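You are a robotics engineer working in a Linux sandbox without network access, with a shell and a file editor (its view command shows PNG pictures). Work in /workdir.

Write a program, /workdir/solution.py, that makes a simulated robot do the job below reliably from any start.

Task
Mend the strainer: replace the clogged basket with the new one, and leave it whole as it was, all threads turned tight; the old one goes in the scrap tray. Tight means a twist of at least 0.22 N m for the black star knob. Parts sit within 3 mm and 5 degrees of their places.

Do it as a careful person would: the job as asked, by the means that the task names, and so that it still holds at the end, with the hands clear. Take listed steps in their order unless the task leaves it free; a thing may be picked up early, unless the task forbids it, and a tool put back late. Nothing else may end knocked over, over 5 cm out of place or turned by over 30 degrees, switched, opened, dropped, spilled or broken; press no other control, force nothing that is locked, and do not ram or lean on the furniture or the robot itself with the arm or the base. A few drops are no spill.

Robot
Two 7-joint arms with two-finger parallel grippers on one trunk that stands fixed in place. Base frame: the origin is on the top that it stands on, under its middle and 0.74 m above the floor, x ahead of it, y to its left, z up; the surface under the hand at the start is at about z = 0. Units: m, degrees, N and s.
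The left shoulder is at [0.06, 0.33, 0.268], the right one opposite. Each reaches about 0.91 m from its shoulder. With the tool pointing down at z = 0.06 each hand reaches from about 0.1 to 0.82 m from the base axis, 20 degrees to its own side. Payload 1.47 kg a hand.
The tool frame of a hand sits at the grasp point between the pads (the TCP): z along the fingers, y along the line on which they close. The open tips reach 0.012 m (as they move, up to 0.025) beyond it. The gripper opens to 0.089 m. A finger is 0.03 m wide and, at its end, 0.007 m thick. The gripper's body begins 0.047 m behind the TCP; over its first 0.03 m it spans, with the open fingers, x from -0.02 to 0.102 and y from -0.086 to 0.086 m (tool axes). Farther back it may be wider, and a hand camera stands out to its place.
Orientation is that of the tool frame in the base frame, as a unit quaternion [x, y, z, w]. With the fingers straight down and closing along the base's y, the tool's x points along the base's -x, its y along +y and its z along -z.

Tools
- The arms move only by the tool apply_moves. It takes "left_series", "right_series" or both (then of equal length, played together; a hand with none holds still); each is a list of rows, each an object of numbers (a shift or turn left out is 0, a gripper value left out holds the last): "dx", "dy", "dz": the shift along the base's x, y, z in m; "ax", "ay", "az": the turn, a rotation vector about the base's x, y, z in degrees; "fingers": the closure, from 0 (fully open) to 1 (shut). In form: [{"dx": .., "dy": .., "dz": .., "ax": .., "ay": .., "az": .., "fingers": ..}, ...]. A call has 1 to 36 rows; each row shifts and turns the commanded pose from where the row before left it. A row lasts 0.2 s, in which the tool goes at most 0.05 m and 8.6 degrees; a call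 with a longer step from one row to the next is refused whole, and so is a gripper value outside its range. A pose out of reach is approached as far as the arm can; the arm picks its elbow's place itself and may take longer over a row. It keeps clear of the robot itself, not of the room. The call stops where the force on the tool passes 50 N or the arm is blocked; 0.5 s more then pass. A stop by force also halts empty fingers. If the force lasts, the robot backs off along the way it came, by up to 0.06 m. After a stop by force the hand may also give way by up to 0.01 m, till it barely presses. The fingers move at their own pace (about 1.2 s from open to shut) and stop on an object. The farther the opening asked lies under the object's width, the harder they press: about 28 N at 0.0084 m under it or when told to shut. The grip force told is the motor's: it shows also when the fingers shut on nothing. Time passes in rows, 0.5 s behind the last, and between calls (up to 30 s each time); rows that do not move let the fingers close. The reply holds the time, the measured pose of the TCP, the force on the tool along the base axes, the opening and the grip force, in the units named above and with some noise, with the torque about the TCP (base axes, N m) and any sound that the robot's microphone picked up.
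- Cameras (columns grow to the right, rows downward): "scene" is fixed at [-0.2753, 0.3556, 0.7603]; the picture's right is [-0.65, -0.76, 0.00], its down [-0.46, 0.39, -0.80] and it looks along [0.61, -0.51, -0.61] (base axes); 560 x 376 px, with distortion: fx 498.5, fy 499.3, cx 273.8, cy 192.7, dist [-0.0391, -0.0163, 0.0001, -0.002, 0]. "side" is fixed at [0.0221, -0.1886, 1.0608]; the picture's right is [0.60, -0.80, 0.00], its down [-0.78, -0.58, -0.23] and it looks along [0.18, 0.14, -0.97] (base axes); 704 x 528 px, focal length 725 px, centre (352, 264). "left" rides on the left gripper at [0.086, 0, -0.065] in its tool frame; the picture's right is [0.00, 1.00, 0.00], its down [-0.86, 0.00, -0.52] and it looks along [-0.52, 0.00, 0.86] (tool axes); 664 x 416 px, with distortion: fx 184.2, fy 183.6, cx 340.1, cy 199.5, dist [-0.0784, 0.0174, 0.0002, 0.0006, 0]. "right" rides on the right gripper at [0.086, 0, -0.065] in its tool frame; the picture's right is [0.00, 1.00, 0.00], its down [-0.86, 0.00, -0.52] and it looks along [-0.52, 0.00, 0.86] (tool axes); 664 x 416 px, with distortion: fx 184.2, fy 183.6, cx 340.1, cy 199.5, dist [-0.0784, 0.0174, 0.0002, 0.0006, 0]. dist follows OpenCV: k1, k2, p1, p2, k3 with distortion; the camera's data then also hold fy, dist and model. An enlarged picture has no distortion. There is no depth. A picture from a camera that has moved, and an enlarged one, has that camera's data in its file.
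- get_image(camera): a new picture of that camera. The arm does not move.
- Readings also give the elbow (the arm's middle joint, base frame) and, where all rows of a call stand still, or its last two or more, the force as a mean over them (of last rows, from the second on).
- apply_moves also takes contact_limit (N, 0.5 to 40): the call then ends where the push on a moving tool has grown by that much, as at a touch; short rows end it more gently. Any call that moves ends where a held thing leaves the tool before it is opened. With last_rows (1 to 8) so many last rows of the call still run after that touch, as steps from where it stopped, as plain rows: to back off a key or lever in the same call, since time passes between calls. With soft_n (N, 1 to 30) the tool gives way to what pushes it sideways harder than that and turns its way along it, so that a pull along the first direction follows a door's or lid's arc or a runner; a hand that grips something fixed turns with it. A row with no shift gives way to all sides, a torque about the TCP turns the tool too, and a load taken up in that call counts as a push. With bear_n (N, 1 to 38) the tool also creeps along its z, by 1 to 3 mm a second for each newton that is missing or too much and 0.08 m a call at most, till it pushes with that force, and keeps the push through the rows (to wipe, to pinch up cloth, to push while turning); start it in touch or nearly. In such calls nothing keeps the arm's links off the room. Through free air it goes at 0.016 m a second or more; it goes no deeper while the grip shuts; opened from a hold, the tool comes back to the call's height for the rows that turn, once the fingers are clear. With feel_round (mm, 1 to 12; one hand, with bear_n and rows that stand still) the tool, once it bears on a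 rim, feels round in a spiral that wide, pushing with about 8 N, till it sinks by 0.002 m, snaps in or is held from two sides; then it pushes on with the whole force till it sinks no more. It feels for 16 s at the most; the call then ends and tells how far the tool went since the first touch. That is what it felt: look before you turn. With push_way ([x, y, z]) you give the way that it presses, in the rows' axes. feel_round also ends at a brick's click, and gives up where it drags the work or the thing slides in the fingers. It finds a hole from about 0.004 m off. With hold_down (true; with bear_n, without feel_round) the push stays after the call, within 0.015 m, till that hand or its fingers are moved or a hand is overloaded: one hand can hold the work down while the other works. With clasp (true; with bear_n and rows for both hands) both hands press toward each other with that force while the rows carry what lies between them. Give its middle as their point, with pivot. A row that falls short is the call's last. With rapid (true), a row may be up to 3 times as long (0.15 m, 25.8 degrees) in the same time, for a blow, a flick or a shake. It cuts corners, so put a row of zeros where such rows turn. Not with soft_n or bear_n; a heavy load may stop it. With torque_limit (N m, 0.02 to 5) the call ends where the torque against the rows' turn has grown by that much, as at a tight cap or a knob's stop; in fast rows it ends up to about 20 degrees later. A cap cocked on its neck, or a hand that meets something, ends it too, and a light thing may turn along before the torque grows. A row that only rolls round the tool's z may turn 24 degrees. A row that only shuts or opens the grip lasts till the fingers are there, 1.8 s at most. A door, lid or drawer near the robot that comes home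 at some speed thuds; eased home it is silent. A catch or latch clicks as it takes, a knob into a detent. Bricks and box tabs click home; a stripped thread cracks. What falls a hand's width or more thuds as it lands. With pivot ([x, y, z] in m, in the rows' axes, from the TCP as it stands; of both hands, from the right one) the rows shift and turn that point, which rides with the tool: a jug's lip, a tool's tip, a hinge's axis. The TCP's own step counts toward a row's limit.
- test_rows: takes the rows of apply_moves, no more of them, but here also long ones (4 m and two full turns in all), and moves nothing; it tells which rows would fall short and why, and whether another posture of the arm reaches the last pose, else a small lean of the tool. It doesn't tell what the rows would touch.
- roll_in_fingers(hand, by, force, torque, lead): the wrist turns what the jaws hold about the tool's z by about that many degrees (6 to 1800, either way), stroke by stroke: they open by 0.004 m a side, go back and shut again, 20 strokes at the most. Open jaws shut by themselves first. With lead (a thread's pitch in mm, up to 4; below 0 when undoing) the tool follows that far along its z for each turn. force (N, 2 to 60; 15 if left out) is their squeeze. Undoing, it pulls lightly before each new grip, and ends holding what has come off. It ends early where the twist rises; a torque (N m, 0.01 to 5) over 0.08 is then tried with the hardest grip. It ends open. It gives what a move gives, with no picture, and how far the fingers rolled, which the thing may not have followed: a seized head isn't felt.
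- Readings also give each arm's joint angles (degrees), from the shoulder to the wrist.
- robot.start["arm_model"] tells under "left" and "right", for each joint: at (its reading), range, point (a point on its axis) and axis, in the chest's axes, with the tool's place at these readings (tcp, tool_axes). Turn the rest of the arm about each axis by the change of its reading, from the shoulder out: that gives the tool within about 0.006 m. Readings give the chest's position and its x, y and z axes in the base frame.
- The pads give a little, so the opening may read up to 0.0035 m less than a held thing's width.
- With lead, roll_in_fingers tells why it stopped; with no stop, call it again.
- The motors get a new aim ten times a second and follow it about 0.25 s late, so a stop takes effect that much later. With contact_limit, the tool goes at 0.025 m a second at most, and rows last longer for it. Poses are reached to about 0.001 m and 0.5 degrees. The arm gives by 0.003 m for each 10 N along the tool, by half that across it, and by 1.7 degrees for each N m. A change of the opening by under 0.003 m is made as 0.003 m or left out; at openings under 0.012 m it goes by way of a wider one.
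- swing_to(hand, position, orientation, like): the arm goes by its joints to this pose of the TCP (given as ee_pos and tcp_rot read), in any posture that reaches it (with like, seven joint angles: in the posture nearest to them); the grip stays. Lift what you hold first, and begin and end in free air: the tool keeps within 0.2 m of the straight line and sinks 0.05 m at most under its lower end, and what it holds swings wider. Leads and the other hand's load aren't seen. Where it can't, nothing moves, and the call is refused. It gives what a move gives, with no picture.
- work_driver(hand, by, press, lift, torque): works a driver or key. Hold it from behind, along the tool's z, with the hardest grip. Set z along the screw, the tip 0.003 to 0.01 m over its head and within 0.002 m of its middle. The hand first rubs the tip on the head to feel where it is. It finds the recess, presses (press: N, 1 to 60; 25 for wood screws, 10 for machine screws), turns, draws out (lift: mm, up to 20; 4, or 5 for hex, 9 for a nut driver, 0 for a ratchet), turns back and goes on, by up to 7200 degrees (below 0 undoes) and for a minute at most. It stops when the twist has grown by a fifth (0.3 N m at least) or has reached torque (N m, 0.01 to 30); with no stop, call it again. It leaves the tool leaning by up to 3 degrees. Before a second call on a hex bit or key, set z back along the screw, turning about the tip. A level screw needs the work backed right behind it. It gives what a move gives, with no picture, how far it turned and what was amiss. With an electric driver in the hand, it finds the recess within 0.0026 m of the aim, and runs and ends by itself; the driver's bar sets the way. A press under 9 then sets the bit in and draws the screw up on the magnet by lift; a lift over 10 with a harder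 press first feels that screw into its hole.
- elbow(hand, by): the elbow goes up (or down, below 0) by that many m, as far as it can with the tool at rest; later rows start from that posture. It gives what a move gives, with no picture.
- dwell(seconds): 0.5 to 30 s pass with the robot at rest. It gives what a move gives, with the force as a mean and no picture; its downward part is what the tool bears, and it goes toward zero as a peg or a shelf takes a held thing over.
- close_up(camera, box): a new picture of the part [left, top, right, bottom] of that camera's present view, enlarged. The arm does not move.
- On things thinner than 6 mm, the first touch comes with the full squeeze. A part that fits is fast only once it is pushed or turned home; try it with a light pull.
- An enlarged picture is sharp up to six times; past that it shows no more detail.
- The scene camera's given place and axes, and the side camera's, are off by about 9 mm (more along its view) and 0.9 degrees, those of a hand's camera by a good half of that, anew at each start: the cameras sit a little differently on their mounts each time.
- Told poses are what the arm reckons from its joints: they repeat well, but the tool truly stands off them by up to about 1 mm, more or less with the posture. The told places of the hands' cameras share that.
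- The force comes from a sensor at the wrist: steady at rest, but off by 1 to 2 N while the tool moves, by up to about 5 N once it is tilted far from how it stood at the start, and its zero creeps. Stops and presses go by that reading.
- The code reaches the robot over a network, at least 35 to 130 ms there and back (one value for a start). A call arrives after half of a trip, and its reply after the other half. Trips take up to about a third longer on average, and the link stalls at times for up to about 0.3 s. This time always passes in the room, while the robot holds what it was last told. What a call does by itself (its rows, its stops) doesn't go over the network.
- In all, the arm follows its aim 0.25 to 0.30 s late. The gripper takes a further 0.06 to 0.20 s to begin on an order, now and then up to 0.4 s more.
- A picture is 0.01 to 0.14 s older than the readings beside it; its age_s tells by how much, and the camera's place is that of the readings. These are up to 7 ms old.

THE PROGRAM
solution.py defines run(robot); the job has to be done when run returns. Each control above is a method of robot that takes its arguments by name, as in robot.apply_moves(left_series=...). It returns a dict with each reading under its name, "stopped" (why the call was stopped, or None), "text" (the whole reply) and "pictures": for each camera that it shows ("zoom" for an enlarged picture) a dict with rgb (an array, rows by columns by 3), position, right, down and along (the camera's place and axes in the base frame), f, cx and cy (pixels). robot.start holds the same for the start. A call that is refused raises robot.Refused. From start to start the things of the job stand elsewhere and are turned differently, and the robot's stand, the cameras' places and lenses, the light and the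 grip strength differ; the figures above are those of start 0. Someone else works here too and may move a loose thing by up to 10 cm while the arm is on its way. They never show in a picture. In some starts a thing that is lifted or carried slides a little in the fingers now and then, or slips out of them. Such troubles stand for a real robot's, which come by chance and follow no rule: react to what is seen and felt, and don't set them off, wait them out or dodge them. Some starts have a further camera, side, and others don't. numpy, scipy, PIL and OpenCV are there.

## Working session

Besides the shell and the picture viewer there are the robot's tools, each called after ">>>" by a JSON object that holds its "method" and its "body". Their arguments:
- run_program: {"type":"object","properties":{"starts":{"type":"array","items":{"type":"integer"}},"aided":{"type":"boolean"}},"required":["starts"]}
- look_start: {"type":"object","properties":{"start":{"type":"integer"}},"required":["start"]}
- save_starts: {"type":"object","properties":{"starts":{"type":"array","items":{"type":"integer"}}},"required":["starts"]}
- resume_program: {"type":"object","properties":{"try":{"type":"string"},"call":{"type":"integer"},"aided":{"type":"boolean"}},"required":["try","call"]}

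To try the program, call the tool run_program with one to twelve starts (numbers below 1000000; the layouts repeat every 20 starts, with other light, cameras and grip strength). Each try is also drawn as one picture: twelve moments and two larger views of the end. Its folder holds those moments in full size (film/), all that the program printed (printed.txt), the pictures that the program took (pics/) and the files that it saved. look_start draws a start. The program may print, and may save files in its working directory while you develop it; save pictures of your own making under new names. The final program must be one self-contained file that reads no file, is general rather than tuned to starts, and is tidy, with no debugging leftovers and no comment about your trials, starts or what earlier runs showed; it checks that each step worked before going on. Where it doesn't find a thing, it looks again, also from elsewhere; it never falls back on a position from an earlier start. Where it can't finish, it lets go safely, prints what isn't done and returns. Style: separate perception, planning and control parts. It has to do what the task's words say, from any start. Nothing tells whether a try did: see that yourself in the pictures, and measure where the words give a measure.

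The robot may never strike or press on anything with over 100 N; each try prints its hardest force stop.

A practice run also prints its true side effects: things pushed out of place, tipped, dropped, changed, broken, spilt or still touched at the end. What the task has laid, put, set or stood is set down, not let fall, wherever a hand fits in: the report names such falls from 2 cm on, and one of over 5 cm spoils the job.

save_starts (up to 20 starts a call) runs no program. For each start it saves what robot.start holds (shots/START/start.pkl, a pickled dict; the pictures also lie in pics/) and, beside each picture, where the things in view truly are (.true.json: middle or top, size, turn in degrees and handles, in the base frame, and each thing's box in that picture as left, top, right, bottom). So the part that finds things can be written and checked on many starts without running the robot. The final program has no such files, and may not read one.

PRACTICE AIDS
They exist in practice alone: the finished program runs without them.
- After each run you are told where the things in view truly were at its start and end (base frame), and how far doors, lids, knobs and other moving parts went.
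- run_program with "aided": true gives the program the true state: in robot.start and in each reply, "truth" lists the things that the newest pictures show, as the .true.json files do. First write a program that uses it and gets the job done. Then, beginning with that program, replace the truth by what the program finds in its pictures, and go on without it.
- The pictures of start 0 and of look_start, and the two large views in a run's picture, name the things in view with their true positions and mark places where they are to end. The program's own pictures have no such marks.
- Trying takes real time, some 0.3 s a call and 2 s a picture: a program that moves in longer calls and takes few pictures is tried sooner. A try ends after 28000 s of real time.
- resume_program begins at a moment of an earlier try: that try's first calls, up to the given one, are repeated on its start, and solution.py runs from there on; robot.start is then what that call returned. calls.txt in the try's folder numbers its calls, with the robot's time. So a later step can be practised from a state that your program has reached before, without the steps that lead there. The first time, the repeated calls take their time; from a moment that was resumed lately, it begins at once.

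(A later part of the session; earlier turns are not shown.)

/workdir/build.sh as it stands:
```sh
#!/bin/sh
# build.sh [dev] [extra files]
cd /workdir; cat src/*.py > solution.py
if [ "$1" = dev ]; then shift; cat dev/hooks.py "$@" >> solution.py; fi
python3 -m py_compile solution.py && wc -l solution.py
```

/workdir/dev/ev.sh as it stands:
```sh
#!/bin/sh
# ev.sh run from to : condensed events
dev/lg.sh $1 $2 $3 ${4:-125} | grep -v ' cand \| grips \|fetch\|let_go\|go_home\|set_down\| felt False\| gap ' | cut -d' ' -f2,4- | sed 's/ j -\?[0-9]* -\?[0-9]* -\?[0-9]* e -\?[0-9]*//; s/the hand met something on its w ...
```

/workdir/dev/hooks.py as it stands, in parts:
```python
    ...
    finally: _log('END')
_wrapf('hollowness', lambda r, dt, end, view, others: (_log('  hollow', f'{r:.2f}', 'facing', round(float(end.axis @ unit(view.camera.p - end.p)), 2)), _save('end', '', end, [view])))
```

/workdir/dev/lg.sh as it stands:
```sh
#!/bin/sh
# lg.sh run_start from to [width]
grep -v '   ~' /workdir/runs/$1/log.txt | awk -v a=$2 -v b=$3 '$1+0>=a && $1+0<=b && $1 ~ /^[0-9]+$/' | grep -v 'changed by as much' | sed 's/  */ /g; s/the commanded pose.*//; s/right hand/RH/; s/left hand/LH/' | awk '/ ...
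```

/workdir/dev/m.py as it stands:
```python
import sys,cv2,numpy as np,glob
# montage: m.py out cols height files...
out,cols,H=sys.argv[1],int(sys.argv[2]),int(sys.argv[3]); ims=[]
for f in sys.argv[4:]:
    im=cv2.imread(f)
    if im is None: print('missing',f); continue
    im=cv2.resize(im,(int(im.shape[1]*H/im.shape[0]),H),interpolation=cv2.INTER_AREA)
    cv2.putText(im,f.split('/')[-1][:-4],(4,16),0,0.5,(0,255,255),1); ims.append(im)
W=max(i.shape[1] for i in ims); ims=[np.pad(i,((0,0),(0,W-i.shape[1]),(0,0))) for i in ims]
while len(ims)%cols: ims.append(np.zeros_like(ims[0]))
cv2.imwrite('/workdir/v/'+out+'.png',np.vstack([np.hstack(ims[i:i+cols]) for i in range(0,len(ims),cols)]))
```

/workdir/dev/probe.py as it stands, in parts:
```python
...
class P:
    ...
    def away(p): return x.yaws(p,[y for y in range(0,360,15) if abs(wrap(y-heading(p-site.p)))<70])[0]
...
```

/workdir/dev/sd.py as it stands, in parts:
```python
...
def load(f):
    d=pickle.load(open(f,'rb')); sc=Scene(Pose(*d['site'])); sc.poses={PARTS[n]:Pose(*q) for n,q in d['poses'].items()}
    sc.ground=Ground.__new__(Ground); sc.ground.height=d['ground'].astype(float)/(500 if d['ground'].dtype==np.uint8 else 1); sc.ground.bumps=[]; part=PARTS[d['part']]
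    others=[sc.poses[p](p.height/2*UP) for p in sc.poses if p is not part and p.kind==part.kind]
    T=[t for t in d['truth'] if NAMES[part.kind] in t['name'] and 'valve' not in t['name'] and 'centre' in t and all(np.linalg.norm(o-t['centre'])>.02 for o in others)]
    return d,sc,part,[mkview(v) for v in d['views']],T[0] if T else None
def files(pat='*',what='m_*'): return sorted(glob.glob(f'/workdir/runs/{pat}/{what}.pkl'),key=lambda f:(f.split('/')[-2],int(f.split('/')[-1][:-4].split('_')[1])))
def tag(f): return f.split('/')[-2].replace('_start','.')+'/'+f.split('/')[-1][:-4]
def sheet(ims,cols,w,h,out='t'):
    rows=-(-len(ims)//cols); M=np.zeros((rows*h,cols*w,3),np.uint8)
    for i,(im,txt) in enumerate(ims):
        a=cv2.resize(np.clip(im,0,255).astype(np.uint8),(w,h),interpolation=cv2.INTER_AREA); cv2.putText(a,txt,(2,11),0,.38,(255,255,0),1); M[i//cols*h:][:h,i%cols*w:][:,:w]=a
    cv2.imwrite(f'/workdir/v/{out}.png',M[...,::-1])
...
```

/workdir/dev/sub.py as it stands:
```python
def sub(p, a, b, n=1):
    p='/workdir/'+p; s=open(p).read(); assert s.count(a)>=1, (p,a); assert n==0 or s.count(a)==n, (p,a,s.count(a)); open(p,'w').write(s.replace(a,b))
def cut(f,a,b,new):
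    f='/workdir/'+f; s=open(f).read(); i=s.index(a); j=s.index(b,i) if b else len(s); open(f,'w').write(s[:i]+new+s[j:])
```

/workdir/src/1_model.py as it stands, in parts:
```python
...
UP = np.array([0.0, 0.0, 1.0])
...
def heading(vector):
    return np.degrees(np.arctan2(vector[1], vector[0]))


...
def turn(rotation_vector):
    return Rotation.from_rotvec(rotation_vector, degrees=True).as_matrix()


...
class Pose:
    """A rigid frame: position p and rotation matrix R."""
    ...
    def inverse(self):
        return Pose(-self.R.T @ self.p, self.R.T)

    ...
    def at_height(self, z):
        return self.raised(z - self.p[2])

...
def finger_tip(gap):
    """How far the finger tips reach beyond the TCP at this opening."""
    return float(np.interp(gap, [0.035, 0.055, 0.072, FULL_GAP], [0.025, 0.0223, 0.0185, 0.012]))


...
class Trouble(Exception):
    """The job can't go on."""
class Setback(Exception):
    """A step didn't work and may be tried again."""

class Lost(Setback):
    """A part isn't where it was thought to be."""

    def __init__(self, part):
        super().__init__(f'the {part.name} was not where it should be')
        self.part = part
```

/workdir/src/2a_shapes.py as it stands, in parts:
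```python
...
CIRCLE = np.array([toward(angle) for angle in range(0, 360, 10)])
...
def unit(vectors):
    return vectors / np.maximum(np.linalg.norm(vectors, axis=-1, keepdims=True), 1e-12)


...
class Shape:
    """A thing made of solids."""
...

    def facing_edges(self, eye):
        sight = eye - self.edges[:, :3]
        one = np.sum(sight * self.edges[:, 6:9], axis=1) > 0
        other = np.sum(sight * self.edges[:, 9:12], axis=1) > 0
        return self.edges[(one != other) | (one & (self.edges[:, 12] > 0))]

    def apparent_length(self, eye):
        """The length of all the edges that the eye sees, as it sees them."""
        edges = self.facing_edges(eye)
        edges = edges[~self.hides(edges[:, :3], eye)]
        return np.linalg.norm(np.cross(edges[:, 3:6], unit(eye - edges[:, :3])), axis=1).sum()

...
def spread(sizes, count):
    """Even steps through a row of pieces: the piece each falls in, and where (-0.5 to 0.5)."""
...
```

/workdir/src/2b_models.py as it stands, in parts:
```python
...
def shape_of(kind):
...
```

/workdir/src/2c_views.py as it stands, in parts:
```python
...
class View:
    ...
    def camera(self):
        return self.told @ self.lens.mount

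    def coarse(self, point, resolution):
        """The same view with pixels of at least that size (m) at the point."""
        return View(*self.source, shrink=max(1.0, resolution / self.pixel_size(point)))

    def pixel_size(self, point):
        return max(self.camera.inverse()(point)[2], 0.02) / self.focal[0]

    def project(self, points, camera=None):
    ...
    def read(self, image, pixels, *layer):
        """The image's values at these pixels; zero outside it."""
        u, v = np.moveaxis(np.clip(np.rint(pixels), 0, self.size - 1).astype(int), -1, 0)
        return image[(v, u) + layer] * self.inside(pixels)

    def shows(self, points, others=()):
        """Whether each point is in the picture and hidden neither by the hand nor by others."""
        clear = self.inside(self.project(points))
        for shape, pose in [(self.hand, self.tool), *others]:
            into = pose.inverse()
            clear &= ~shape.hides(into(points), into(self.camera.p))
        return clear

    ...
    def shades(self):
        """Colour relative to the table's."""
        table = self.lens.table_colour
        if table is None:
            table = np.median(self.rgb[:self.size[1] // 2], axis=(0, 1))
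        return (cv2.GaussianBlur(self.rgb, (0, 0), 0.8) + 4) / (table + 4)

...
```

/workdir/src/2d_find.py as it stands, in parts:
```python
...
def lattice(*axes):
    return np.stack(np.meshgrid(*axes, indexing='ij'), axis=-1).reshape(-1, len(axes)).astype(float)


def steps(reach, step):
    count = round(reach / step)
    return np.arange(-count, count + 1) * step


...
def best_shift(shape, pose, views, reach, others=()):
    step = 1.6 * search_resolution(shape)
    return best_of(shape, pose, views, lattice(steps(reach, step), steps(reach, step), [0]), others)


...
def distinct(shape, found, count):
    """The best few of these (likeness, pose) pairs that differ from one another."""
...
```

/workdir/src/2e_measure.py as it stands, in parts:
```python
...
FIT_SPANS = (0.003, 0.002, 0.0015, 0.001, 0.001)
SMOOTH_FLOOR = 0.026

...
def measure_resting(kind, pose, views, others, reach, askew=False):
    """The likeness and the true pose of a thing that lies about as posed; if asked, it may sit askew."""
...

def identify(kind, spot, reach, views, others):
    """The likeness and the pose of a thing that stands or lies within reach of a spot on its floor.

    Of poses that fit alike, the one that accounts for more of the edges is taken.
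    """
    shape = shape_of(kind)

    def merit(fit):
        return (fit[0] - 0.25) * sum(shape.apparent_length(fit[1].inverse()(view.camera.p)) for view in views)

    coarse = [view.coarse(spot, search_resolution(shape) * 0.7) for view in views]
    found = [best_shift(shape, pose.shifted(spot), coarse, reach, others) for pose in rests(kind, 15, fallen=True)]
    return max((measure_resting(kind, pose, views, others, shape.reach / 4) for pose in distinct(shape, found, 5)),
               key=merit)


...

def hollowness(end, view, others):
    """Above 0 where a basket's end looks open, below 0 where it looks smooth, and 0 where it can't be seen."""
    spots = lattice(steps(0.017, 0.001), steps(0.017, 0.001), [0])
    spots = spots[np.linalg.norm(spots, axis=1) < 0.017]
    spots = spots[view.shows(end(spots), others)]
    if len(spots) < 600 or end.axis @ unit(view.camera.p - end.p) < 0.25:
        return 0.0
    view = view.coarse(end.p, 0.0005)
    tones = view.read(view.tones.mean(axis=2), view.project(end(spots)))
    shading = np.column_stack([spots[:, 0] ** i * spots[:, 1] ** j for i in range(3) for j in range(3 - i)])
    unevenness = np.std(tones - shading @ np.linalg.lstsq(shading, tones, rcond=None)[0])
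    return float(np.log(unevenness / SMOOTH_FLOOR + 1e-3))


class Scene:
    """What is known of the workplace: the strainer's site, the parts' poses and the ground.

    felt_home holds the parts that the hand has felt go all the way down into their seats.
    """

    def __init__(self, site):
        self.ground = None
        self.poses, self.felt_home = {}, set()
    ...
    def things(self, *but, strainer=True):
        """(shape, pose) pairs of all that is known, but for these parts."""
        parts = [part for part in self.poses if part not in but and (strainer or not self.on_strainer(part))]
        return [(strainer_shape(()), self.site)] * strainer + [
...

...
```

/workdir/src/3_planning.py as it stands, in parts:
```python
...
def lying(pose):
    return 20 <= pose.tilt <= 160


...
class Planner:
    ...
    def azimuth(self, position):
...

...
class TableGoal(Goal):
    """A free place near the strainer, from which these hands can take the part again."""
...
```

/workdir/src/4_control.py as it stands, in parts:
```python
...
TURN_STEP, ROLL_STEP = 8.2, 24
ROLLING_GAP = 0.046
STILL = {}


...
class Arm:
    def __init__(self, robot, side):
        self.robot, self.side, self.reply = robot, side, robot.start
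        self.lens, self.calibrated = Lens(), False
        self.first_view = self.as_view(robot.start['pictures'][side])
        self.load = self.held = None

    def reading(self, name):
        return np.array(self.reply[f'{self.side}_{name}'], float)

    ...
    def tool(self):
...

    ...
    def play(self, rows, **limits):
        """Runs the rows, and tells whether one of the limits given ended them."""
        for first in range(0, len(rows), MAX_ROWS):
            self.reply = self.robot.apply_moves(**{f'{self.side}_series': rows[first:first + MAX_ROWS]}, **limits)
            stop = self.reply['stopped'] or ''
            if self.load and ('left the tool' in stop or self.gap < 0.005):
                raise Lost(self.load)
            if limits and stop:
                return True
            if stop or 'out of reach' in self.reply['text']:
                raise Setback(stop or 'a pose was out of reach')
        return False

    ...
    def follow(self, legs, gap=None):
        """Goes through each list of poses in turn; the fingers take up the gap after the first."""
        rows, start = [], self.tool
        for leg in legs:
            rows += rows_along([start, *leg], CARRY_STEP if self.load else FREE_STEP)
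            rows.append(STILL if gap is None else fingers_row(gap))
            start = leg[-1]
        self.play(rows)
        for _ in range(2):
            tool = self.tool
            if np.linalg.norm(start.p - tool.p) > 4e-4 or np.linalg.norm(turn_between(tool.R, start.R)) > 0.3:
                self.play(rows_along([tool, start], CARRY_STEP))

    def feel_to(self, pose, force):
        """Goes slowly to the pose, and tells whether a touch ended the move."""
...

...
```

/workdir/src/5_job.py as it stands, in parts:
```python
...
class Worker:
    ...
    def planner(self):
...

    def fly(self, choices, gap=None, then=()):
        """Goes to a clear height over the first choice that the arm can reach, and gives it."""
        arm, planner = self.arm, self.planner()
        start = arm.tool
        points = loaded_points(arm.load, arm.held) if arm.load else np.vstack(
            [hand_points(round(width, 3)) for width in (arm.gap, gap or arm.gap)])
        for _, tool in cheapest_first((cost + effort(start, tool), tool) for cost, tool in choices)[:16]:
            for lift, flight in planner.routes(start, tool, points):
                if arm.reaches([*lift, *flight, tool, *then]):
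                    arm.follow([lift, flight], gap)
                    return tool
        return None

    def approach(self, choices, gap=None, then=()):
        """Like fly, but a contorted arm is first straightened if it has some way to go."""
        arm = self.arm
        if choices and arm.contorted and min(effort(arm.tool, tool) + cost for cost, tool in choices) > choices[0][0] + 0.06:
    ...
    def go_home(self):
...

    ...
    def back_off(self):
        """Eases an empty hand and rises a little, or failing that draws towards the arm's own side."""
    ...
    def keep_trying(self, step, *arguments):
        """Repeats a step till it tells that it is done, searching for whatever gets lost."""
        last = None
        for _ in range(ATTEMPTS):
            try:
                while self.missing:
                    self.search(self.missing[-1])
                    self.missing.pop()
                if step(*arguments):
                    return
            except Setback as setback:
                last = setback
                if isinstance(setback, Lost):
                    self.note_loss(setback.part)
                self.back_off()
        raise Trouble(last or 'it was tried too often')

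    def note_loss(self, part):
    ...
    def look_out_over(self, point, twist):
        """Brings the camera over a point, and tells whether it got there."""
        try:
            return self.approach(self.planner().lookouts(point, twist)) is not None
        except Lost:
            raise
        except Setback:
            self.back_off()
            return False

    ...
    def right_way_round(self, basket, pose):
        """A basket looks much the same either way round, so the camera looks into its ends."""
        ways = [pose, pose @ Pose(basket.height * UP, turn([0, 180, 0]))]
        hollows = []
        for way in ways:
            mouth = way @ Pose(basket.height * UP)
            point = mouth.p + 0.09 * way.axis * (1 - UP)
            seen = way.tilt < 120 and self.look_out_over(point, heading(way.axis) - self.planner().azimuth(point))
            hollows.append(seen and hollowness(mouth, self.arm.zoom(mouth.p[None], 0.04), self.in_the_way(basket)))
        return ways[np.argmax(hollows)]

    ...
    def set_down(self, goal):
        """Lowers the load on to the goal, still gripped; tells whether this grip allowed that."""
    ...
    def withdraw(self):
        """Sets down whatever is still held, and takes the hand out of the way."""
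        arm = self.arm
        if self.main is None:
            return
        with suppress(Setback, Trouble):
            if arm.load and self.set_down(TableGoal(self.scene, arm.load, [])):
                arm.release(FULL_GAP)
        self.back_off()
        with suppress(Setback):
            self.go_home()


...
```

```bash
cd /workdir && dev/ev.sh 024_start525 892 1126 130 70
```

```text
892 . apply_moves | heard: thud
892 DROP bell cover [0.3774 0.3112 0.2132]
897 search bell cover
901 at left [0.3776 0.3114 0.3 ] yaw -4 lean 0 cost 0.0
902 new [[0.153, 0.495]] truth [([0.124, 0.501, 0.035], 89)]
906 at left [0.2733 0.5346 0.3003] yaw -10 lean 0 cost 3.3
911 at left [0.3125 0.4953 0.2995] yaw 131 lean -0 cost 4.2
912 identify bell 2s 0.51 [0.1456 0.4759 0.0342] yaw -142 tilt 88 err [-14.2 15.3 1. ] ttilt 89
915 at left [0.1127 0.5134 0.3216] yaw 132 lean 60 cost 19.4
916 rest bell 0.48 [0.1486 0.4794 0.0357] yaw -138 tilt 90 err [-12.1 18. 1.1] ttilt 89
920 at left [0.1138 0.515 0.3213] yaw 133 lean 60 cost 18.9
922 felt True dz 22.5 [ 1. -0.7 0.2]
923 rest bell 0.27 [0.1398 0.4716 0.0351] yaw -149 tilt 89 err [-13.6 15.9 1. ] ttilt 90
923 !! Setback BUMP the bell cover
929 at left [0.1149 0.5159 0.3217] yaw 133 lean 60 cost 23.9
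930 rest bell 0.47 [0.1488 0.479 0.0353] yaw -139 tilt 89 err [-11.7 17.8 1.1] ttilt 90
934 at left [0.115 0.5148 0.3216] yaw 132 lean 60 cost 23.9
936 felt True dz 20.0 [ 1.5 -1.2 0.1]
937 rest bell 0.29 [0.1593 0.4934 0.0362] yaw -127 tilt 90 err [-8.1 24.4 1.3] ttilt 90
937 !! Setback BUMP the bell cover
945 at left [0.1154 0.515 0.3211] yaw 132 lean 60 cost 28.9
946 rest bell 0.47 [0.1486 0.4793 0.035 ] yaw -140 tilt 89 err [-11.9 18.1 1.3] ttilt 90
950 at left [0.1143 0.516 0.3214] yaw 133 lean 60 cost 29.0
952 felt True dz 21.9 [ 1.2 -0.6 -0.4]
953 rest bell 0.29 [0.1347 0.4686 0.0348] yaw -152 tilt 88 err [-16.1 13.9 1.4] ttilt 90
953 !! Setback BUMP the bell cover
960 at left [0.1152 0.5161 0.3214] yaw 132 lean 60 cost 34.0
961 rest bell 0.48 [0.1482 0.4791 0.0353] yaw -139 tilt 89 err [-11.1 18.1 1.2] ttilt 90
965 at left [0.1141 0.5159 0.3216] yaw 132 lean 60 cost 34.0
967 felt True dz 20.1 [ 2.1 -0.7 0.5]
968 rest bell 0.31 [0.1533 0.493 0.036 ] yaw -133 tilt 90 err [-9.7 28.2 1.3] ttilt 90
968 !! Setback BUMP the bell cover
972 drags 0.1s [(34.6, 'left', -48, 0, 0.072, [0.1, 0.0]), (36.6, 'left', -48, 0, 0.072, [0.1, 0.0])]
976 at left [0.1352 0.4927 0.2829] yaw -48 lean -0 cost 0.0
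979 rest bell 0.30 [0.1447 0.4786 0.0353] yaw -138 tilt 90 err [-14.7 17.6 0.3] ttilt 90
983 felt True dz 3.0 [ 1.1 -0.9 -0.1]
988 at left [0.2338 0.4924 0.4203] yaw -48 lean 0 cost 0.0
992 at left [0.2137 0.5155 0.1138] yaw 132 lean 60 cost 10.7
993 rest bell 0.28 [0.2466 0.4789 0.0364] yaw -150 tilt 90 err [-5.2 22.8 1.2] ttilt 90
993 !! Lost the bell cover 
997 search bell cover
1375.4 left [0.2146 0.5146 0.4205] yaw 132 lean 60 cost 0.0
1382.6 left [0.2871 0.5193 0.2993] yaw 39 lean -0 cost 1.4
1382.6 [[0.208, 0.501], [0.163, 0.371]] truth [([0.225, 0.503, 0.035], 90)]
1388.0 left [0.2483 0.5403 0.3009] yaw -21 lean -0 cost 1.6
1393.7 left [0.2883 0.5007 0.2998] yaw 119 lean -0 cost 2.2
1393.7 bell 2s 0.43 [0.2475 0.4799 0.034 ] yaw -140 tilt 88 err [-14.3 16.4 0.7] ttilt 90
1400.7 left [0.2141 0.5154 0.1132] yaw 133 lean 60 cost 10.7
1400.7 bell 0.30 [0.2458 0.478 0.0367] yaw -147 tilt 91 err [-7.1 21.3 0.6] ttilt 90
1403.9 left [0.2142 0.5166 0.1137] yaw 133 lean 60 cost 10.7
1407.7 True dz 20.5 [ 1.3 -1.5 -0.5]
1407.7 bell 0.50 [0.2475 0.4812 0.0341] yaw -140 tilt 88 err [-13.5 16.4 0.8] ttilt 90
1407.7 Setback BUMP the bell cover
1411.3 0.1s [(9.8, 'left', -47, 0, 0.072, [0.09, -0.05]), (9.9, 'left', -47, 0, 0.072, [0.09, -0.05])]
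1419.5 left [0.2473 0.4819 0.1093] yaw -47 lean -0 cost 0.0
1423.5 bell 0.28 [0.2493 0.4782 0.0344] yaw -140 tilt 88 err [-11.7 13.5 0.8] ttilt 90
1443.6 left [0.2942 0.4724 0.1121] yaw 133 lean -15 cost 3.4
1443.6 bell 0.34 [0.3325 0.4342 0.0343] yaw -138 tilt 89 err [-16. 18.1 0.4] ttilt 90
1443.6 Lost the bell cover 
1447.2 bell cover
1451.5 left [0.3329 0.4315 0.3 ] yaw 20 lean 0 cost 0.0
1451.5 [[0.291, 0.459], [0.16, 0.385]] truth [([0.311, 0.455, 0.035], 90)]
1456.9 left [0.3311 0.46 0.2997] yaw -40 lean 0 cost 1.1
1460.8 left [0.3318 0.4596 0.4205] yaw -41 lean 0 cost 0.0
1467.7 left [0.2909 0.4996 0.3 ] yaw 99 lean -0 cost 1.1
1467.7 bell 2s 0.56 [0.2747 0.4943 0.0345] yaw 44 tilt 90 err [ 1.2 0.5 -0.3] ttilt 90
1476.8 left [0.3143 0.4535 0.1114] yaw -46 lean -15 cost 5.5
1476.8 bell 0.60 [0.2746 0.4946 0.035 ] yaw 44 tilt 90 err [ 1.1 0.8 -0. ] ttilt 90
1480.0 left [0.3138 0.4546 0.1112] yaw -46 lean -15 cost 5.5
1484.2 bell 0.64 [0.2742 0.4946 0.0353] yaw 44 tilt 90 err [0.8 0.8 0.2] ttilt 90
```

```bash
cd /workdir && grep -v '   ~' runs/024_start525/log.txt | awk '$1+0>=1085 && $1+0<=1126' | sed 's/  */ /g' | cut -c1-170 | head -36
```

```text
1087 1497.2 . apply_moves stopped in row 1 (left hand): the force on the tool passed its limit at 58 N (the readings are from after the | 
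1087 1497.2 !! Setback stopped in row 1 (left hand): the force on the tool passed its limit at 58 N (the readings are from after the stop); the commanded pose is now the 
1090 1500.2 set_down _Stand
1093 1503.1 . apply_moves stopped in row 1 (left hand): the force on the tool passed its limit at 75 N (the readings are from after the | 
1093 1503.1 !! Setback stopped in row 1 (left hand): the force on the tool passed its limit at 75 N (the readings are from after the stop); the commanded pose is now the 
1095 1505.3 set_down _Stand
1098 1508.3 . apply_moves stopped in row 1 (left hand): the force on the tool passed its limit at 64 N (the readings are from after the | 
1098 1508.3 !! Setback stopped in row 1 (left hand): the force on the tool passed its limit at 64 N (the readings are from after the stop); the commanded pose is now the 
1101 1511.2 set_down _Stand
1104 1514.2 . apply_moves stopped in row 1 (left hand): the force on the tool passed its limit at 56 N (the readings are from after the | 
1104 1514.2 !! Setback stopped in row 1 (left hand): the force on the tool passed its limit at 56 N (the readings are from after the stop); the commanded pose is now the 
1107 1517.2 set_down _Stand
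1110 1520.1 . apply_moves stopped in row 1 (left hand): the force on the tool passed its limit at 72 N (the readings are from after the | 
1110 1520.1 !! Setback stopped in row 1 (left hand): the force on the tool passed its limit at 72 N (the readings are from after the stop); the commanded pose is now the 
1113 1523.0 set_down _Stand
1116 1526.0 . apply_moves stopped in row 1 (left hand): the force on the tool passed its limit at 66 N (the readings are from after the | 
1116 1526.0 !! Setback stopped in row 1 (left hand): the force on the tool passed its limit at 66 N (the readings are from after the stop); the commanded pose is now the 
1119 1528.9 set_down _Stand
1122 1531.9 . apply_moves stopped in row 1 (left hand): the force on the tool passed its limit at 52 N (the readings are from after the | 
1122 1531.9 !! Setback stopped in row 1 (left hand): the force on the tool passed its limit at 52 N (the readings are from after the stop); the commanded pose is now the 
1125 1534.8 GAVE UP bell cover stopped in row 1 (left hand): the force on the tool passed its limit at 52 N (the readings are from after the stop); the commanded pose is 
1126 1536.6 END
```

```bash
cd /workdir && cat > /tmp/a.py <<'E'
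exec(open('/workdir/dev/sd.py').read())
ims=[]
for r,n in [('500',385),('500',764),('506',890),('513',352),('513',482),('513',487),('523',528),('523',941),('525',510),('525',515),('531',363),('525',371)]:
    d,sc,part,V,T=load(f'/workdir/runs/024_start{r}/m_{n}_end.pkl'); v=V[0]; end=Pose(*d['pose'])
    im=v.rgb.copy(); P=end(0.017*CIRCLE)
    for p,ok in zip(v.project(P),v.shows(P,sc.things(part))): cv2.circle(im,tuple(np.rint(p).astype(int).tolist()),2,(0,255,0) if ok else (255,0,0),-1)
    ims.append((im,f"{r}/{n}"))
sheet(ims,4,280,176)
E
OMP_NUM_THREADS=1 python3 /tmp/a.py
```

```text
(no output)
```

View /workdir/v/t.png

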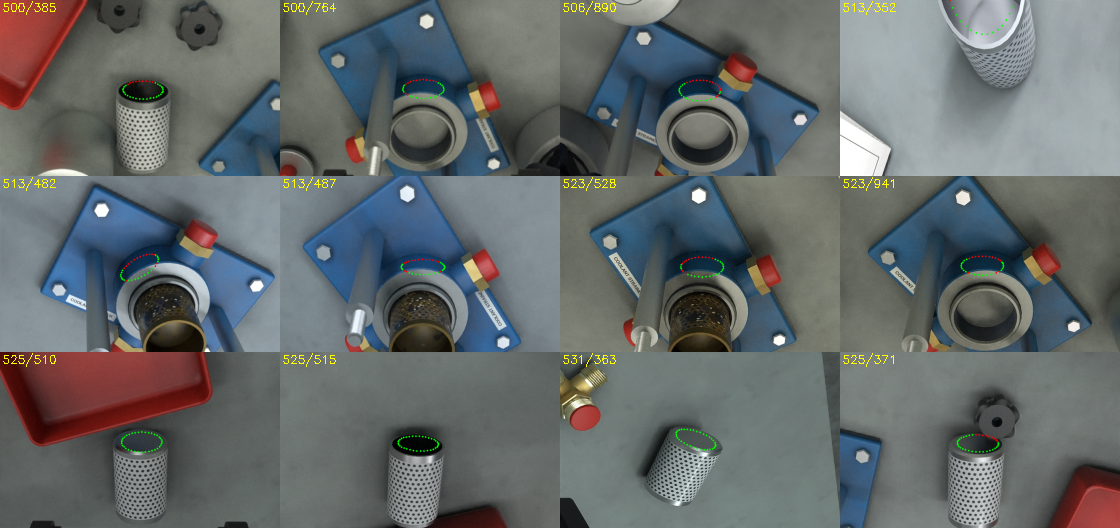

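```bash
cd /workdir && grep -v '   ~' runs/024_start525/log.txt | awk '$1+0>=1060 && $1+0<=1087' | sed 's/  */ /g' | cut -c1-190 | grep -v '!! Setb' | tail -16; ls runs/024_start525/film | head -20; cat > /tmp/a.py <<'E'
exec(open('/workdir/dev/sd.py').read())
out=[]
for f in files('024_*','m_*_end'):
    d,sc,part,V,T=load(f); v=V[0]; end=Pose(*d['pose'])
    if T is None or np.linalg.norm(end(-.036*UP)-T['centre'])>.006 or end.tilt<20: continue
    h=hollowness(end,v,[]); P=end(np.vstack([r*CIRCLE for r in (.004,.008,.012,.016)])); s=v.read(v.shades.max(axis=2),v.project(P))
    out.append(f"{tag(f)[4:-4]} h{h:.1f} {np.percentile(s,[15,50]).round(2)}")
print(' | '.join(out))
E
OMP_NUM_THREADS=1 python3 /tmp/a.py
```

```text
1060 1456.9 at left [0.3311 0.46 0.2997] yaw -40 lean 0 cost 1.1 j -42 -32 91 e -7
1061 1456.9 go_home
1065 1460.8 at left [0.3318 0.4596 0.4205] yaw -41 lean 0 cost 0.0 j -36 -26 106 e -4
1070 1467.7 at left [0.2909 0.4996 0.3 ] yaw 99 lean -0 cost 1.1 j -3 -2 80 e -0
1071 1467.7 identify bell 2s 0.56 [0.2747 0.4943 0.0345] yaw 44 tilt 90 err [ 1.2 0.5 -0.3] ttilt 90
1071 1467.7 fetch bell cover _Stand
1071 1467.7 grips left 0.0s [(5.5, -46, -15), (7.8, -46, -30), (10.3, 134, 45)]
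1075 1476.8 at left [0.3143 0.4535 0.1114] yaw -46 lean -15 cost 5.5 j -19 -25 54 e -0
1076 1476.8 rest bell 0.60 [0.2746 0.4946 0.035 ] yaw 44 tilt 90 err [ 1.1 0.8 -0. ] ttilt 90
1076 1476.8 grips left 0.0s [(5.5, -46, -15), (7.8, -46, -30), (10.3, 134, 45)]
1080 1480.0 at left [0.3138 0.4546 0.1112] yaw -46 lean -15 cost 5.5 j -19 -26 53 e -0
1081 1484.2 felt False dz 0.4 [ 0.9 -1. -1.1]
1082 1484.2 rest bell 0.64 [0.2742 0.4946 0.0353] yaw 44 tilt 90 err [0.8 0.8 0.2] ttilt 90
1083 1486.2 gap 0.0695
1083 1486.2 set_down _Stand
1087 1497.2 . apply_moves stopped in row 1 (left hand): the force on the tool passed its limit at 58 N (the readings are from after the | 
00_0s.png
01_62s.png
02_96s.png
03_156s.png
04_256s.png
05_355s.png
06_548s.png
07_715s.png
08_881s.png
09_1091s.png
10_1284s.png
11_1537s.png
500/m_380 h-0.7 [0.57 0.61] | 500/m_385 h1.8 [0.11 0.19] | 506/m_370 h1.9 [0.12 0.16] | 506/m_375 h-1.0 [0.44 0.48] | 506/m_421 h1.9 [0.15 0.18] | 506/m_426 h-0.9 [0.44 0.47] | 513/m_680 h0.0 [0.16 0.17] | 525/m_295 h-1.1 [0.59 0.61] | 525/m_300 h0.0 [0.58 0.81] | 525/m_368 h1.7 [0.1  0.14] | 525/m_371 h1.3 [0.25 0.46] | 525/m_510 h1.0 [0.53 0.56] | 525/m_515 h0.5 [0.05 0.07] | 525/m_676 h1.7 [0.08 0.14] | 525/m_681 h-0.8 [0.62 0.66] | 531/m_363 h0.7 [0.55 0.58] | 531/m_367 h0.0 [0. 0.] | 531/m_1012 h1.8 [0.04 0.06] | 531/m_1017 h-0.8 [0.5  0.52] | 537/m_475 h2.0 [0.07 0.1 ] | 537/m_480 h-0.6 [0.46 0.5 ] | 537/m_508 h2.0 [0.06 0.09] | 537/m_513 h-0.5 [0.45 0.49] | 537/m_563 h0.2 [0.48 0.5 ] | 537/m_568 h2.4 [0.06 0.11]
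```

```bash
cd /workdir && sed -n '1084,1094p' runs/024_start525/calls.txt | cut -c1-200; python3 dev/m.py t 2 380 runs/024_start525/film/11_1537s.png runs/024_start525/ground.png
```

```text
1084 1486.4 s test_rows
1085 1495.2 s apply_moves
1086 1496.3 s apply_moves
1087 1497.2 s apply_moves
1088 1498.6 s apply_moves
1089 1499.4 s apply_moves
1090 1500.2 s apply_moves
1091 1500.3 s test_rows
1092 1502.2 s apply_moves
1093 1503.1 s apply_moves
1094 1504.5 s apply_moves
```

View /workdir/v/t.png

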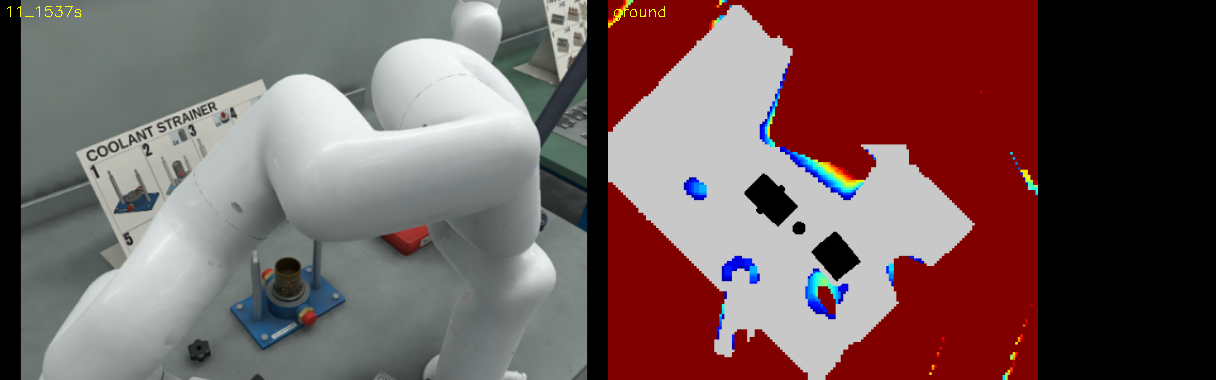

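```bash
cd /workdir && cat > /tmp/p.py <<'E'
exec(open('/workdir/dev/sub.py').read())
S='src/2a_shapes.py'
sub(S,"""    def facing_edges(self, eye):""",'''    def contains(self, points):
        return np.any([np.all(points @ solid.planes[:, :3].T < solid.planes[:, 3] - 0.001, axis=1)
                       for solid in self.solids], axis=0)

    def facing_edges(self, eye):''')
M='src/2e_measure.py'
sub(M,"def identify(kind, spot, reach, views, others):",'''def overlaps(shape, pose, others):
    """Whether the shape would take up room that other things are known to fill."""
    points = pose(shape.faces[spread(shape.faces[:, 7], 100)[0], :3])
    return any(other.contains(place.inverse()(points)).mean() > 0.12 for other, place in others)


def identify(kind, spot, reach, views, others):''')
sub(M,"""    return max((measure_resting(kind, pose, views, others, shape.reach / 4) for pose in distinct(shape, found, 5)),
               key=merit)""","""    found = [fit for fit in found if not overlaps(shape, fit[1], others)]
    fits = [measure_resting(kind, pose, views, others, shape.reach / 4) for pose in distinct(shape, found, 5)]
    return max((fit for fit in fits if not overlaps(shape, fit[1], others)), key=merit, default=(0, Pose(spot)))""")
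cut(M,"def hollowness(","class Scene:",'''def hollowness(end, view, others):
    """Above 0 where a basket's end looks open, below 0 where it looks closed, and 0 where it can't be seen.

    The mouth of a lying basket is dark; that of a standing one shows the edge of its floor.
    """
    spots = lattice(steps(0.017, 0.001), steps(0.017, 0.001), [0])
    spots = spots[np.linalg.norm(spots, axis=1) < 0.017]
    spots = spots[view.shows(end(spots), others)]
    if len(spots) < 450 or end.axis @ unit(view.camera.p - end.p) < 0.25:
        return 0.0
    view = view.coarse(end.p, 0.0005)
    pixels = view.project(end(spots))
    if end.tilt > 45:
        return DARK_MOUTH - np.percentile(view.read(view.shades.max(axis=2), pixels), 15)
    tones = view.read(view.tones.mean(axis=2), pixels)
    shading = np.column_stack([spots[:, 0] ** i * spots[:, 1] ** j for i in range(3) for j in range(3 - i)])
    return np.std(tones - shading @ np.linalg.lstsq(shading, tones, rcond=None)[0]) - SMOOTH_FLOOR


''')
sub(M,"SMOOTH_FLOOR = 0.026","DARK_MOUTH, SMOOTH_FLOOR = 0.33, 0.026")
J='src/5_job.py'
cut(J,"            point = mouth.p + 0.09 * way.axis * (1 - UP)","            hollows.append(","""            point, azimuth = mouth.p + 0.09 * way.axis * (1 - UP), self.planner().azimuth(mouth.p)
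            twist = heading(way.axis) - azimuth if lying(way) else 0
            seen = way.tilt < 120 and self.look_out_over(point, twist)
""")
C='src/4_control.py'
sub(C,"""            tool = self.tool
            if np.linalg.norm(start.p""","""            tool = self.tool
            if np.linalg.norm(self.reading('wrist_force')) > FREE_FORCE:
                raise Setback('the hand met something on its way')
            if np.linalg.norm(start.p""")
sub(C,"ROLLING_GAP = 0.046\n","ROLLING_GAP = 0.046\nFREE_FORCE = 16\n")
E
python3 /tmp/p.py; sed -i "s/f'{r:.2f}', 'facing'/f'{r:.3f}', 'facing'/" dev/hooks.py
cat > /tmp/a.py <<'E'
exec(open('/workdir/dev/sd.py').read())
import re
# bell direction check: all lying-bell identifications in 023/024
for r in sorted(glob.glob('/workdir/runs/02[34]_*/log.txt'))[int(sys.argv[1])::2]:
    seen=Counter()
    for l in open(r):
        m=re.match(r'\s*(\d+).*identify bell \d+s ([\d.]+) \[(.*?)\] yaw (\S+) tilt (\d+) err \[(.*?)\] ttilt (\d+)',l)
        if not m: continue
        e=np.linalg.norm(np.array(m[6].split(),float))
        if e>40 or not 60<int(m[7])<120: continue
        d,sc,part,V,T=load(os.path.dirname(r)+f'/m_{m[1]}_id.pkl'); o=sc.things(part)
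        p=Pose(np.array(m[3].split(),float)); 
        s,p=identify('bell',Pose(*d['pose']).p,d['reach'],V,o)
        q=p@Pose(.088*UP,turn([0,180,0])); s2,q=measure_resting('bell',q,V,o,.012)
        sh=shape_of('bell'); L=lambda p: sum(sh.apparent_length(p.inverse()(v.camera.p)) for v in V)
        print(r[-17:-8],m[1],f"{s:.2f} L{L(p):.2f} e{np.linalg.norm(p(.054*UP)-T['centre'])*1e3:.0f} | rev {s2:.2f} L{L(q):.2f} e{np.linalg.norm(q(.054*UP)-T['centre'])*1e3:.0f}",flush=True)
E
export OMP_NUM_THREADS=1; timeout 550 python3 /tmp/a.py 0 > /tmp/o0 & timeout 550 python3 /tmp/a.py 1 > /tmp/o1; wait; cat /tmp/o0 /tmp/o1
```

```text
_start500 477 0.46 L0.80 e1 | rev 0.32 L0.94 e22
_start506 548 0.47 L0.84 e22 | rev 0.73 L0.97 e1
_start506 572 0.64 L1.03 e1 | rev 0.35 L1.00 e23
_start501 315 0.69 L0.94 e1 | rev 0.48 L0.85 e22
_start501 400 0.52 L1.01 e7 | rev 0.54 L0.97 e22
_start504 289 0.45 L0.96 e22 | rev 0.36 L0.77 e1
_start504 311 0.49 L0.96 e21 | rev 0.37 L0.76 e1
_start504 341 0.48 L0.77 e2 | rev 0.30 L0.73 e23
_start506 481 0.71 L0.83 e1 | rev 0.38 L0.96 e22
_start513 286 0.60 L1.03 e0 | rev 0.32 L1.03 e21
_start513 952 0.59 L0.99 e0 | rev 0.31 L0.97 e22
_start525 912 0.51 L1.14 e21 | rev 0.60 L0.93 e2
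_start525 1016 0.43 L0.97 e22 | rev 0.53 L0.83 e1
_start525 1071 0.56 L1.04 e1 | rev 0.25 L1.04 e23
```

```bash
cd /workdir && cat > /tmp/a.py <<'E'
exec(open('/workdir/dev/sd.py').read())
ims=[]
for r,n in [('023_start504',289),('023_start501',400),('024_start525',912),('023_start504',341)]:
    d,sc,part,V,T=load(f'/workdir/runs/{r}/m_{n}_id.pkl')
    for v in V[:2]:
        c=v.project(np.array(T['centre'])); h=0.085/v.pixel_size(np.array(T['centre']))
        M=np.array([[240/(2*h),0,120-c[0]*120/h],[0,240/(2*h),120-c[1]*120/h]])
        ims.append((cv2.warpAffine(v.rgb,M,(240,240),flags=cv2.INTER_AREA),f"{r[-3:]}/{n} t{T['tilt']}"))
sheet(ims,4,240,240)
E
OMP_NUM_THREADS=1 python3 /tmp/a.py
```

```text
(no output)
```

View /workdir/v/t.png

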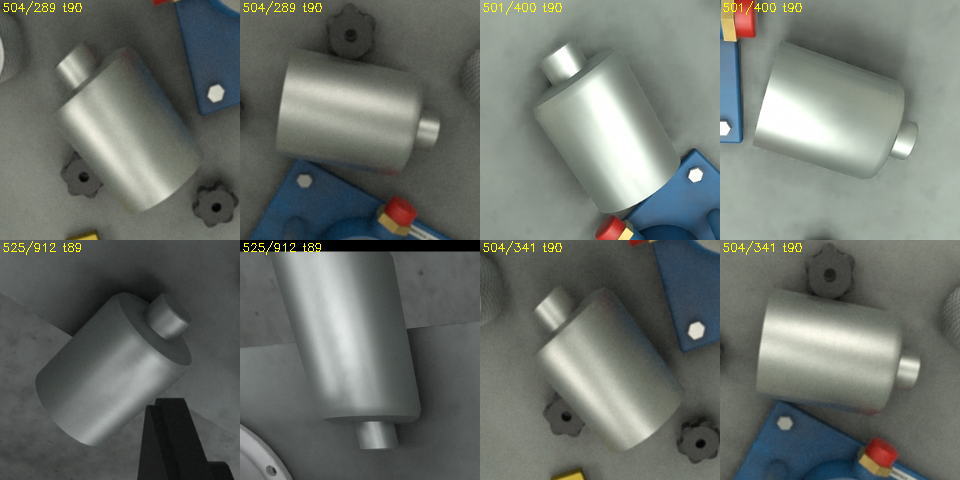

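```bash
cd /workdir && cat > /tmp/p.py <<'E'
exec(open('/workdir/dev/sub.py').read())
M='src/2e_measure.py'
sub(M,"def identify(kind, spot, reach, views, others):",'''def boss_end_on(fit, views, others):
    """A lying bell fits nearly as well either way round, so its boss alone decides."""
    body, boss = (Shape(solid) for solid in shape_of('bell').solids)
    reverse = measure_resting('bell', fit[1] @ Pose(0.088 * UP, turn([0, 180, 0])), views, others, 0.012)
    views = [view.coarse(fit[1].p, 0.0008) for view in views]
    return max(fit, reverse, key=lambda way: best_shift(boss, way[1], views, 0.006, [(body, way[1]), *others])[0])


def identify(kind, spot, reach, views, others):''')
sub(M,"""    return max((fit for fit in fits if not overlaps(shape, fit[1], others)), key=merit, default=(0, Pose(spot)))""",
"""    fit = max((fit for fit in fits if not overlaps(shape, fit[1], others)), key=merit, default=(0, Pose(spot)))
    return (fit[0], boss_end_on(fit, views, others)[1]) if kind == 'bell' and fit[1].tilt > 45 else fit""")
E
python3 /tmp/p.py
cat > /tmp/a.py <<'E'
exec(open('/workdir/dev/sd.py').read())
import re
for r in sorted(glob.glob('/workdir/runs/02[34]_*/log.txt'))[int(sys.argv[1])::2]:
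    for l in open(r):
        m=re.match(r'\s*(\d+).*identify bell \d+s ([\d.]+) \[(.*?)\] yaw (\S+) tilt (\d+) err \[(.*?)\] ttilt (\d+)',l)
        if not m: continue
        e=np.linalg.norm(np.array(m[6].split(),float))
        if e>40 or not 60<int(m[7])<120: continue
        d,sc,part,V,T=load(os.path.dirname(r)+f'/m_{m[1]}_id.pkl'); o=sc.things(part)
        s,p=identify('bell',Pose(*d['pose']).p,d['reach'],V,o)
        q=measure_resting('bell',p@Pose(.088*UP,turn([0,180,0])),V,o,.012)[1]
        body, boss = (Shape(solid) for solid in shape_of('bell').solids); W=[v.coarse(p.p,.0008) for v in V]
        b=[best_shift(boss,w,W,.006,[(body,w),*o])[0] for w in (p,q)]
        print(r[-11:-8],m[1],f"{s:.2f} e{np.linalg.norm(p(.054*UP)-T['centre'])*1e3:.0f} boss {b[0]:.2f} {b[1]:.2f}",end=' | ',flush=True)
E
export OMP_NUM_THREADS=1; timeout 550 python3 /tmp/a.py 0 > /tmp/o0 & timeout 550 python3 /tmp/a.py 1 > /tmp/o1; wait; cat /tmp/o0 /tmp/o1
```

```text
500 477 0.46 e1 boss 0.40 0.04 | 506 548 0.47 e1 boss 0.57 0.10 | 506 572 0.64 e1 boss 0.40 0.16 | 501 315 0.69 e1 boss 0.28 0.14 | 501 400 0.52 e7 boss 0.41 0.21 | 504 289 0.45 e1 boss 0.38 0.21 | 504 311 0.49 e1 boss 0.40 0.21 | 504 341 0.48 e2 boss 0.36 0.10 | 506 481 0.71 e1 boss 0.47 0.23 | 513 286 0.60 e0 boss 0.34 0.14 | 513 952 0.59 e0 boss 0.34 0.14 | 525 912 0.51 e2 boss 0.54 0.08 | 525 1016 0.43 e1 boss 0.40 0.17 | 525 1071 0.56 e1 boss 0.35 0.09 | 
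```

```bash
cd /workdir && cat > /tmp/p.py <<'E'
exec(open('/workdir/dev/sub.py').read())
sub('src/1_model.py',"class Lost(Setback):",'''class Halted(Setback):
    """A move ended short of its aim."""


class Lost(Setback):''')
C='src/4_control.py'
sub(C,"raise Setback('the hand met something on its way')","raise Halted('the hand met something on its way')")
sub(C,"""            if stop or 'out of reach' in self.reply['text']:
                raise Setback(stop or 'a pose was out of reach')""","""            self.knocks += 'passed its limit' in stop
            if stop and self.knocks > MAX_KNOCKS:
                raise Trouble('the hand keeps running into something')
            if stop or 'out of reach' in self.reply['text']:
                raise Halted(stop or 'a pose was out of reach')""")
sub(C,"FREE_FORCE = 16\n","FREE_FORCE, MAX_KNOCKS = 16, 2\n")
sub(C,"        self.load = self.held = None\n\n    def reading","        self.load = self.held = None\n        self.knocks = 0\n\n    def reading")
J='src/5_job.py'
sub(J,"""                    arm.follow([lift, flight], gap)
                    return tool
""","""                    try:
                        arm.follow([lift, flight], gap)
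                    except Halted:
                        self.scene.ground.bumps.append(tool)
                        raise
                    return tool
""")
sub(J,"""        except Lost:
            raise
        except Setback:
            self.back_off()""","""        except Halted:
            self.back_off()""")
sub(J,"""        self.back_off()
        with suppress(Setback):
            self.go_home()""","""        with suppress(Setback, Trouble):
            self.back_off()
            self.go_home()""")
E
python3 /tmp/p.py; ./build.sh dev; sed -n '/def withdraw/,/^# ---/p' src/5_job.py
```

```text
2198 solution.py
    def withdraw(self):
        """Sets down whatever is still held, and takes the hand out of the way."""
        arm = self.arm
        if self.main is None:
            return
        with suppress(Setback, Trouble):
            if arm.load and self.set_down(TableGoal(self.scene, arm.load, [])):
                arm.release(FULL_GAP)
        with suppress(Setback, Trouble):
            self.back_off()
            self.go_home()


# ----------------------------------------------------------------------------------------------
```

```bash
cd /workdir && cat > /tmp/p.py <<'E'
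exec(open('/workdir/dev/sub.py').read())
J='src/5_job.py'
cut(J,"    def withdraw(self):","# ------------------------------------------------------------------------------------------",'''    def withdraw(self):
        """Sets down whatever is still held, on a free place or else straight below, and takes the hand away."""
        arm = self.arm
        if arm.load:
            with suppress(Setback, Trouble):
                self.set_down(TableGoal(self.scene, arm.load, []))
            with suppress(Setback, Trouble):
                arm.feel_to(arm.tool.at_height(finger_tip(arm.gap)), 5)
            arm.load = None
        if self.main:
            with suppress(Setback, Trouble):
                self.back_off()
                self.go_home()


''') if False else None
s=open(J).read(); a=s.index("    def withdraw(self):"); b=s.index("# -----",a)
s=s[:a]+'''    def withdraw(self):
        """Sets down whatever is still held, on a free place or else straight below, and takes the hand away."""
        arm = self.arm
        if arm.load:
            with suppress(Setback, Trouble):
                self.set_down(TableGoal(self.scene, arm.load, []))
            with suppress(Setback, Trouble):
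                arm.feel_to(arm.tool.at_height(finger_tip(arm.gap)), 5)
            arm.load = None
        if self.main:
            with suppress(Setback, Trouble):
                self.back_off()
                self.go_home()


'''+s[b:]
open(J,'w').write(s)
E
python3 /tmp/p.py; ./build.sh dev
```

```text
2200 solution.py
```

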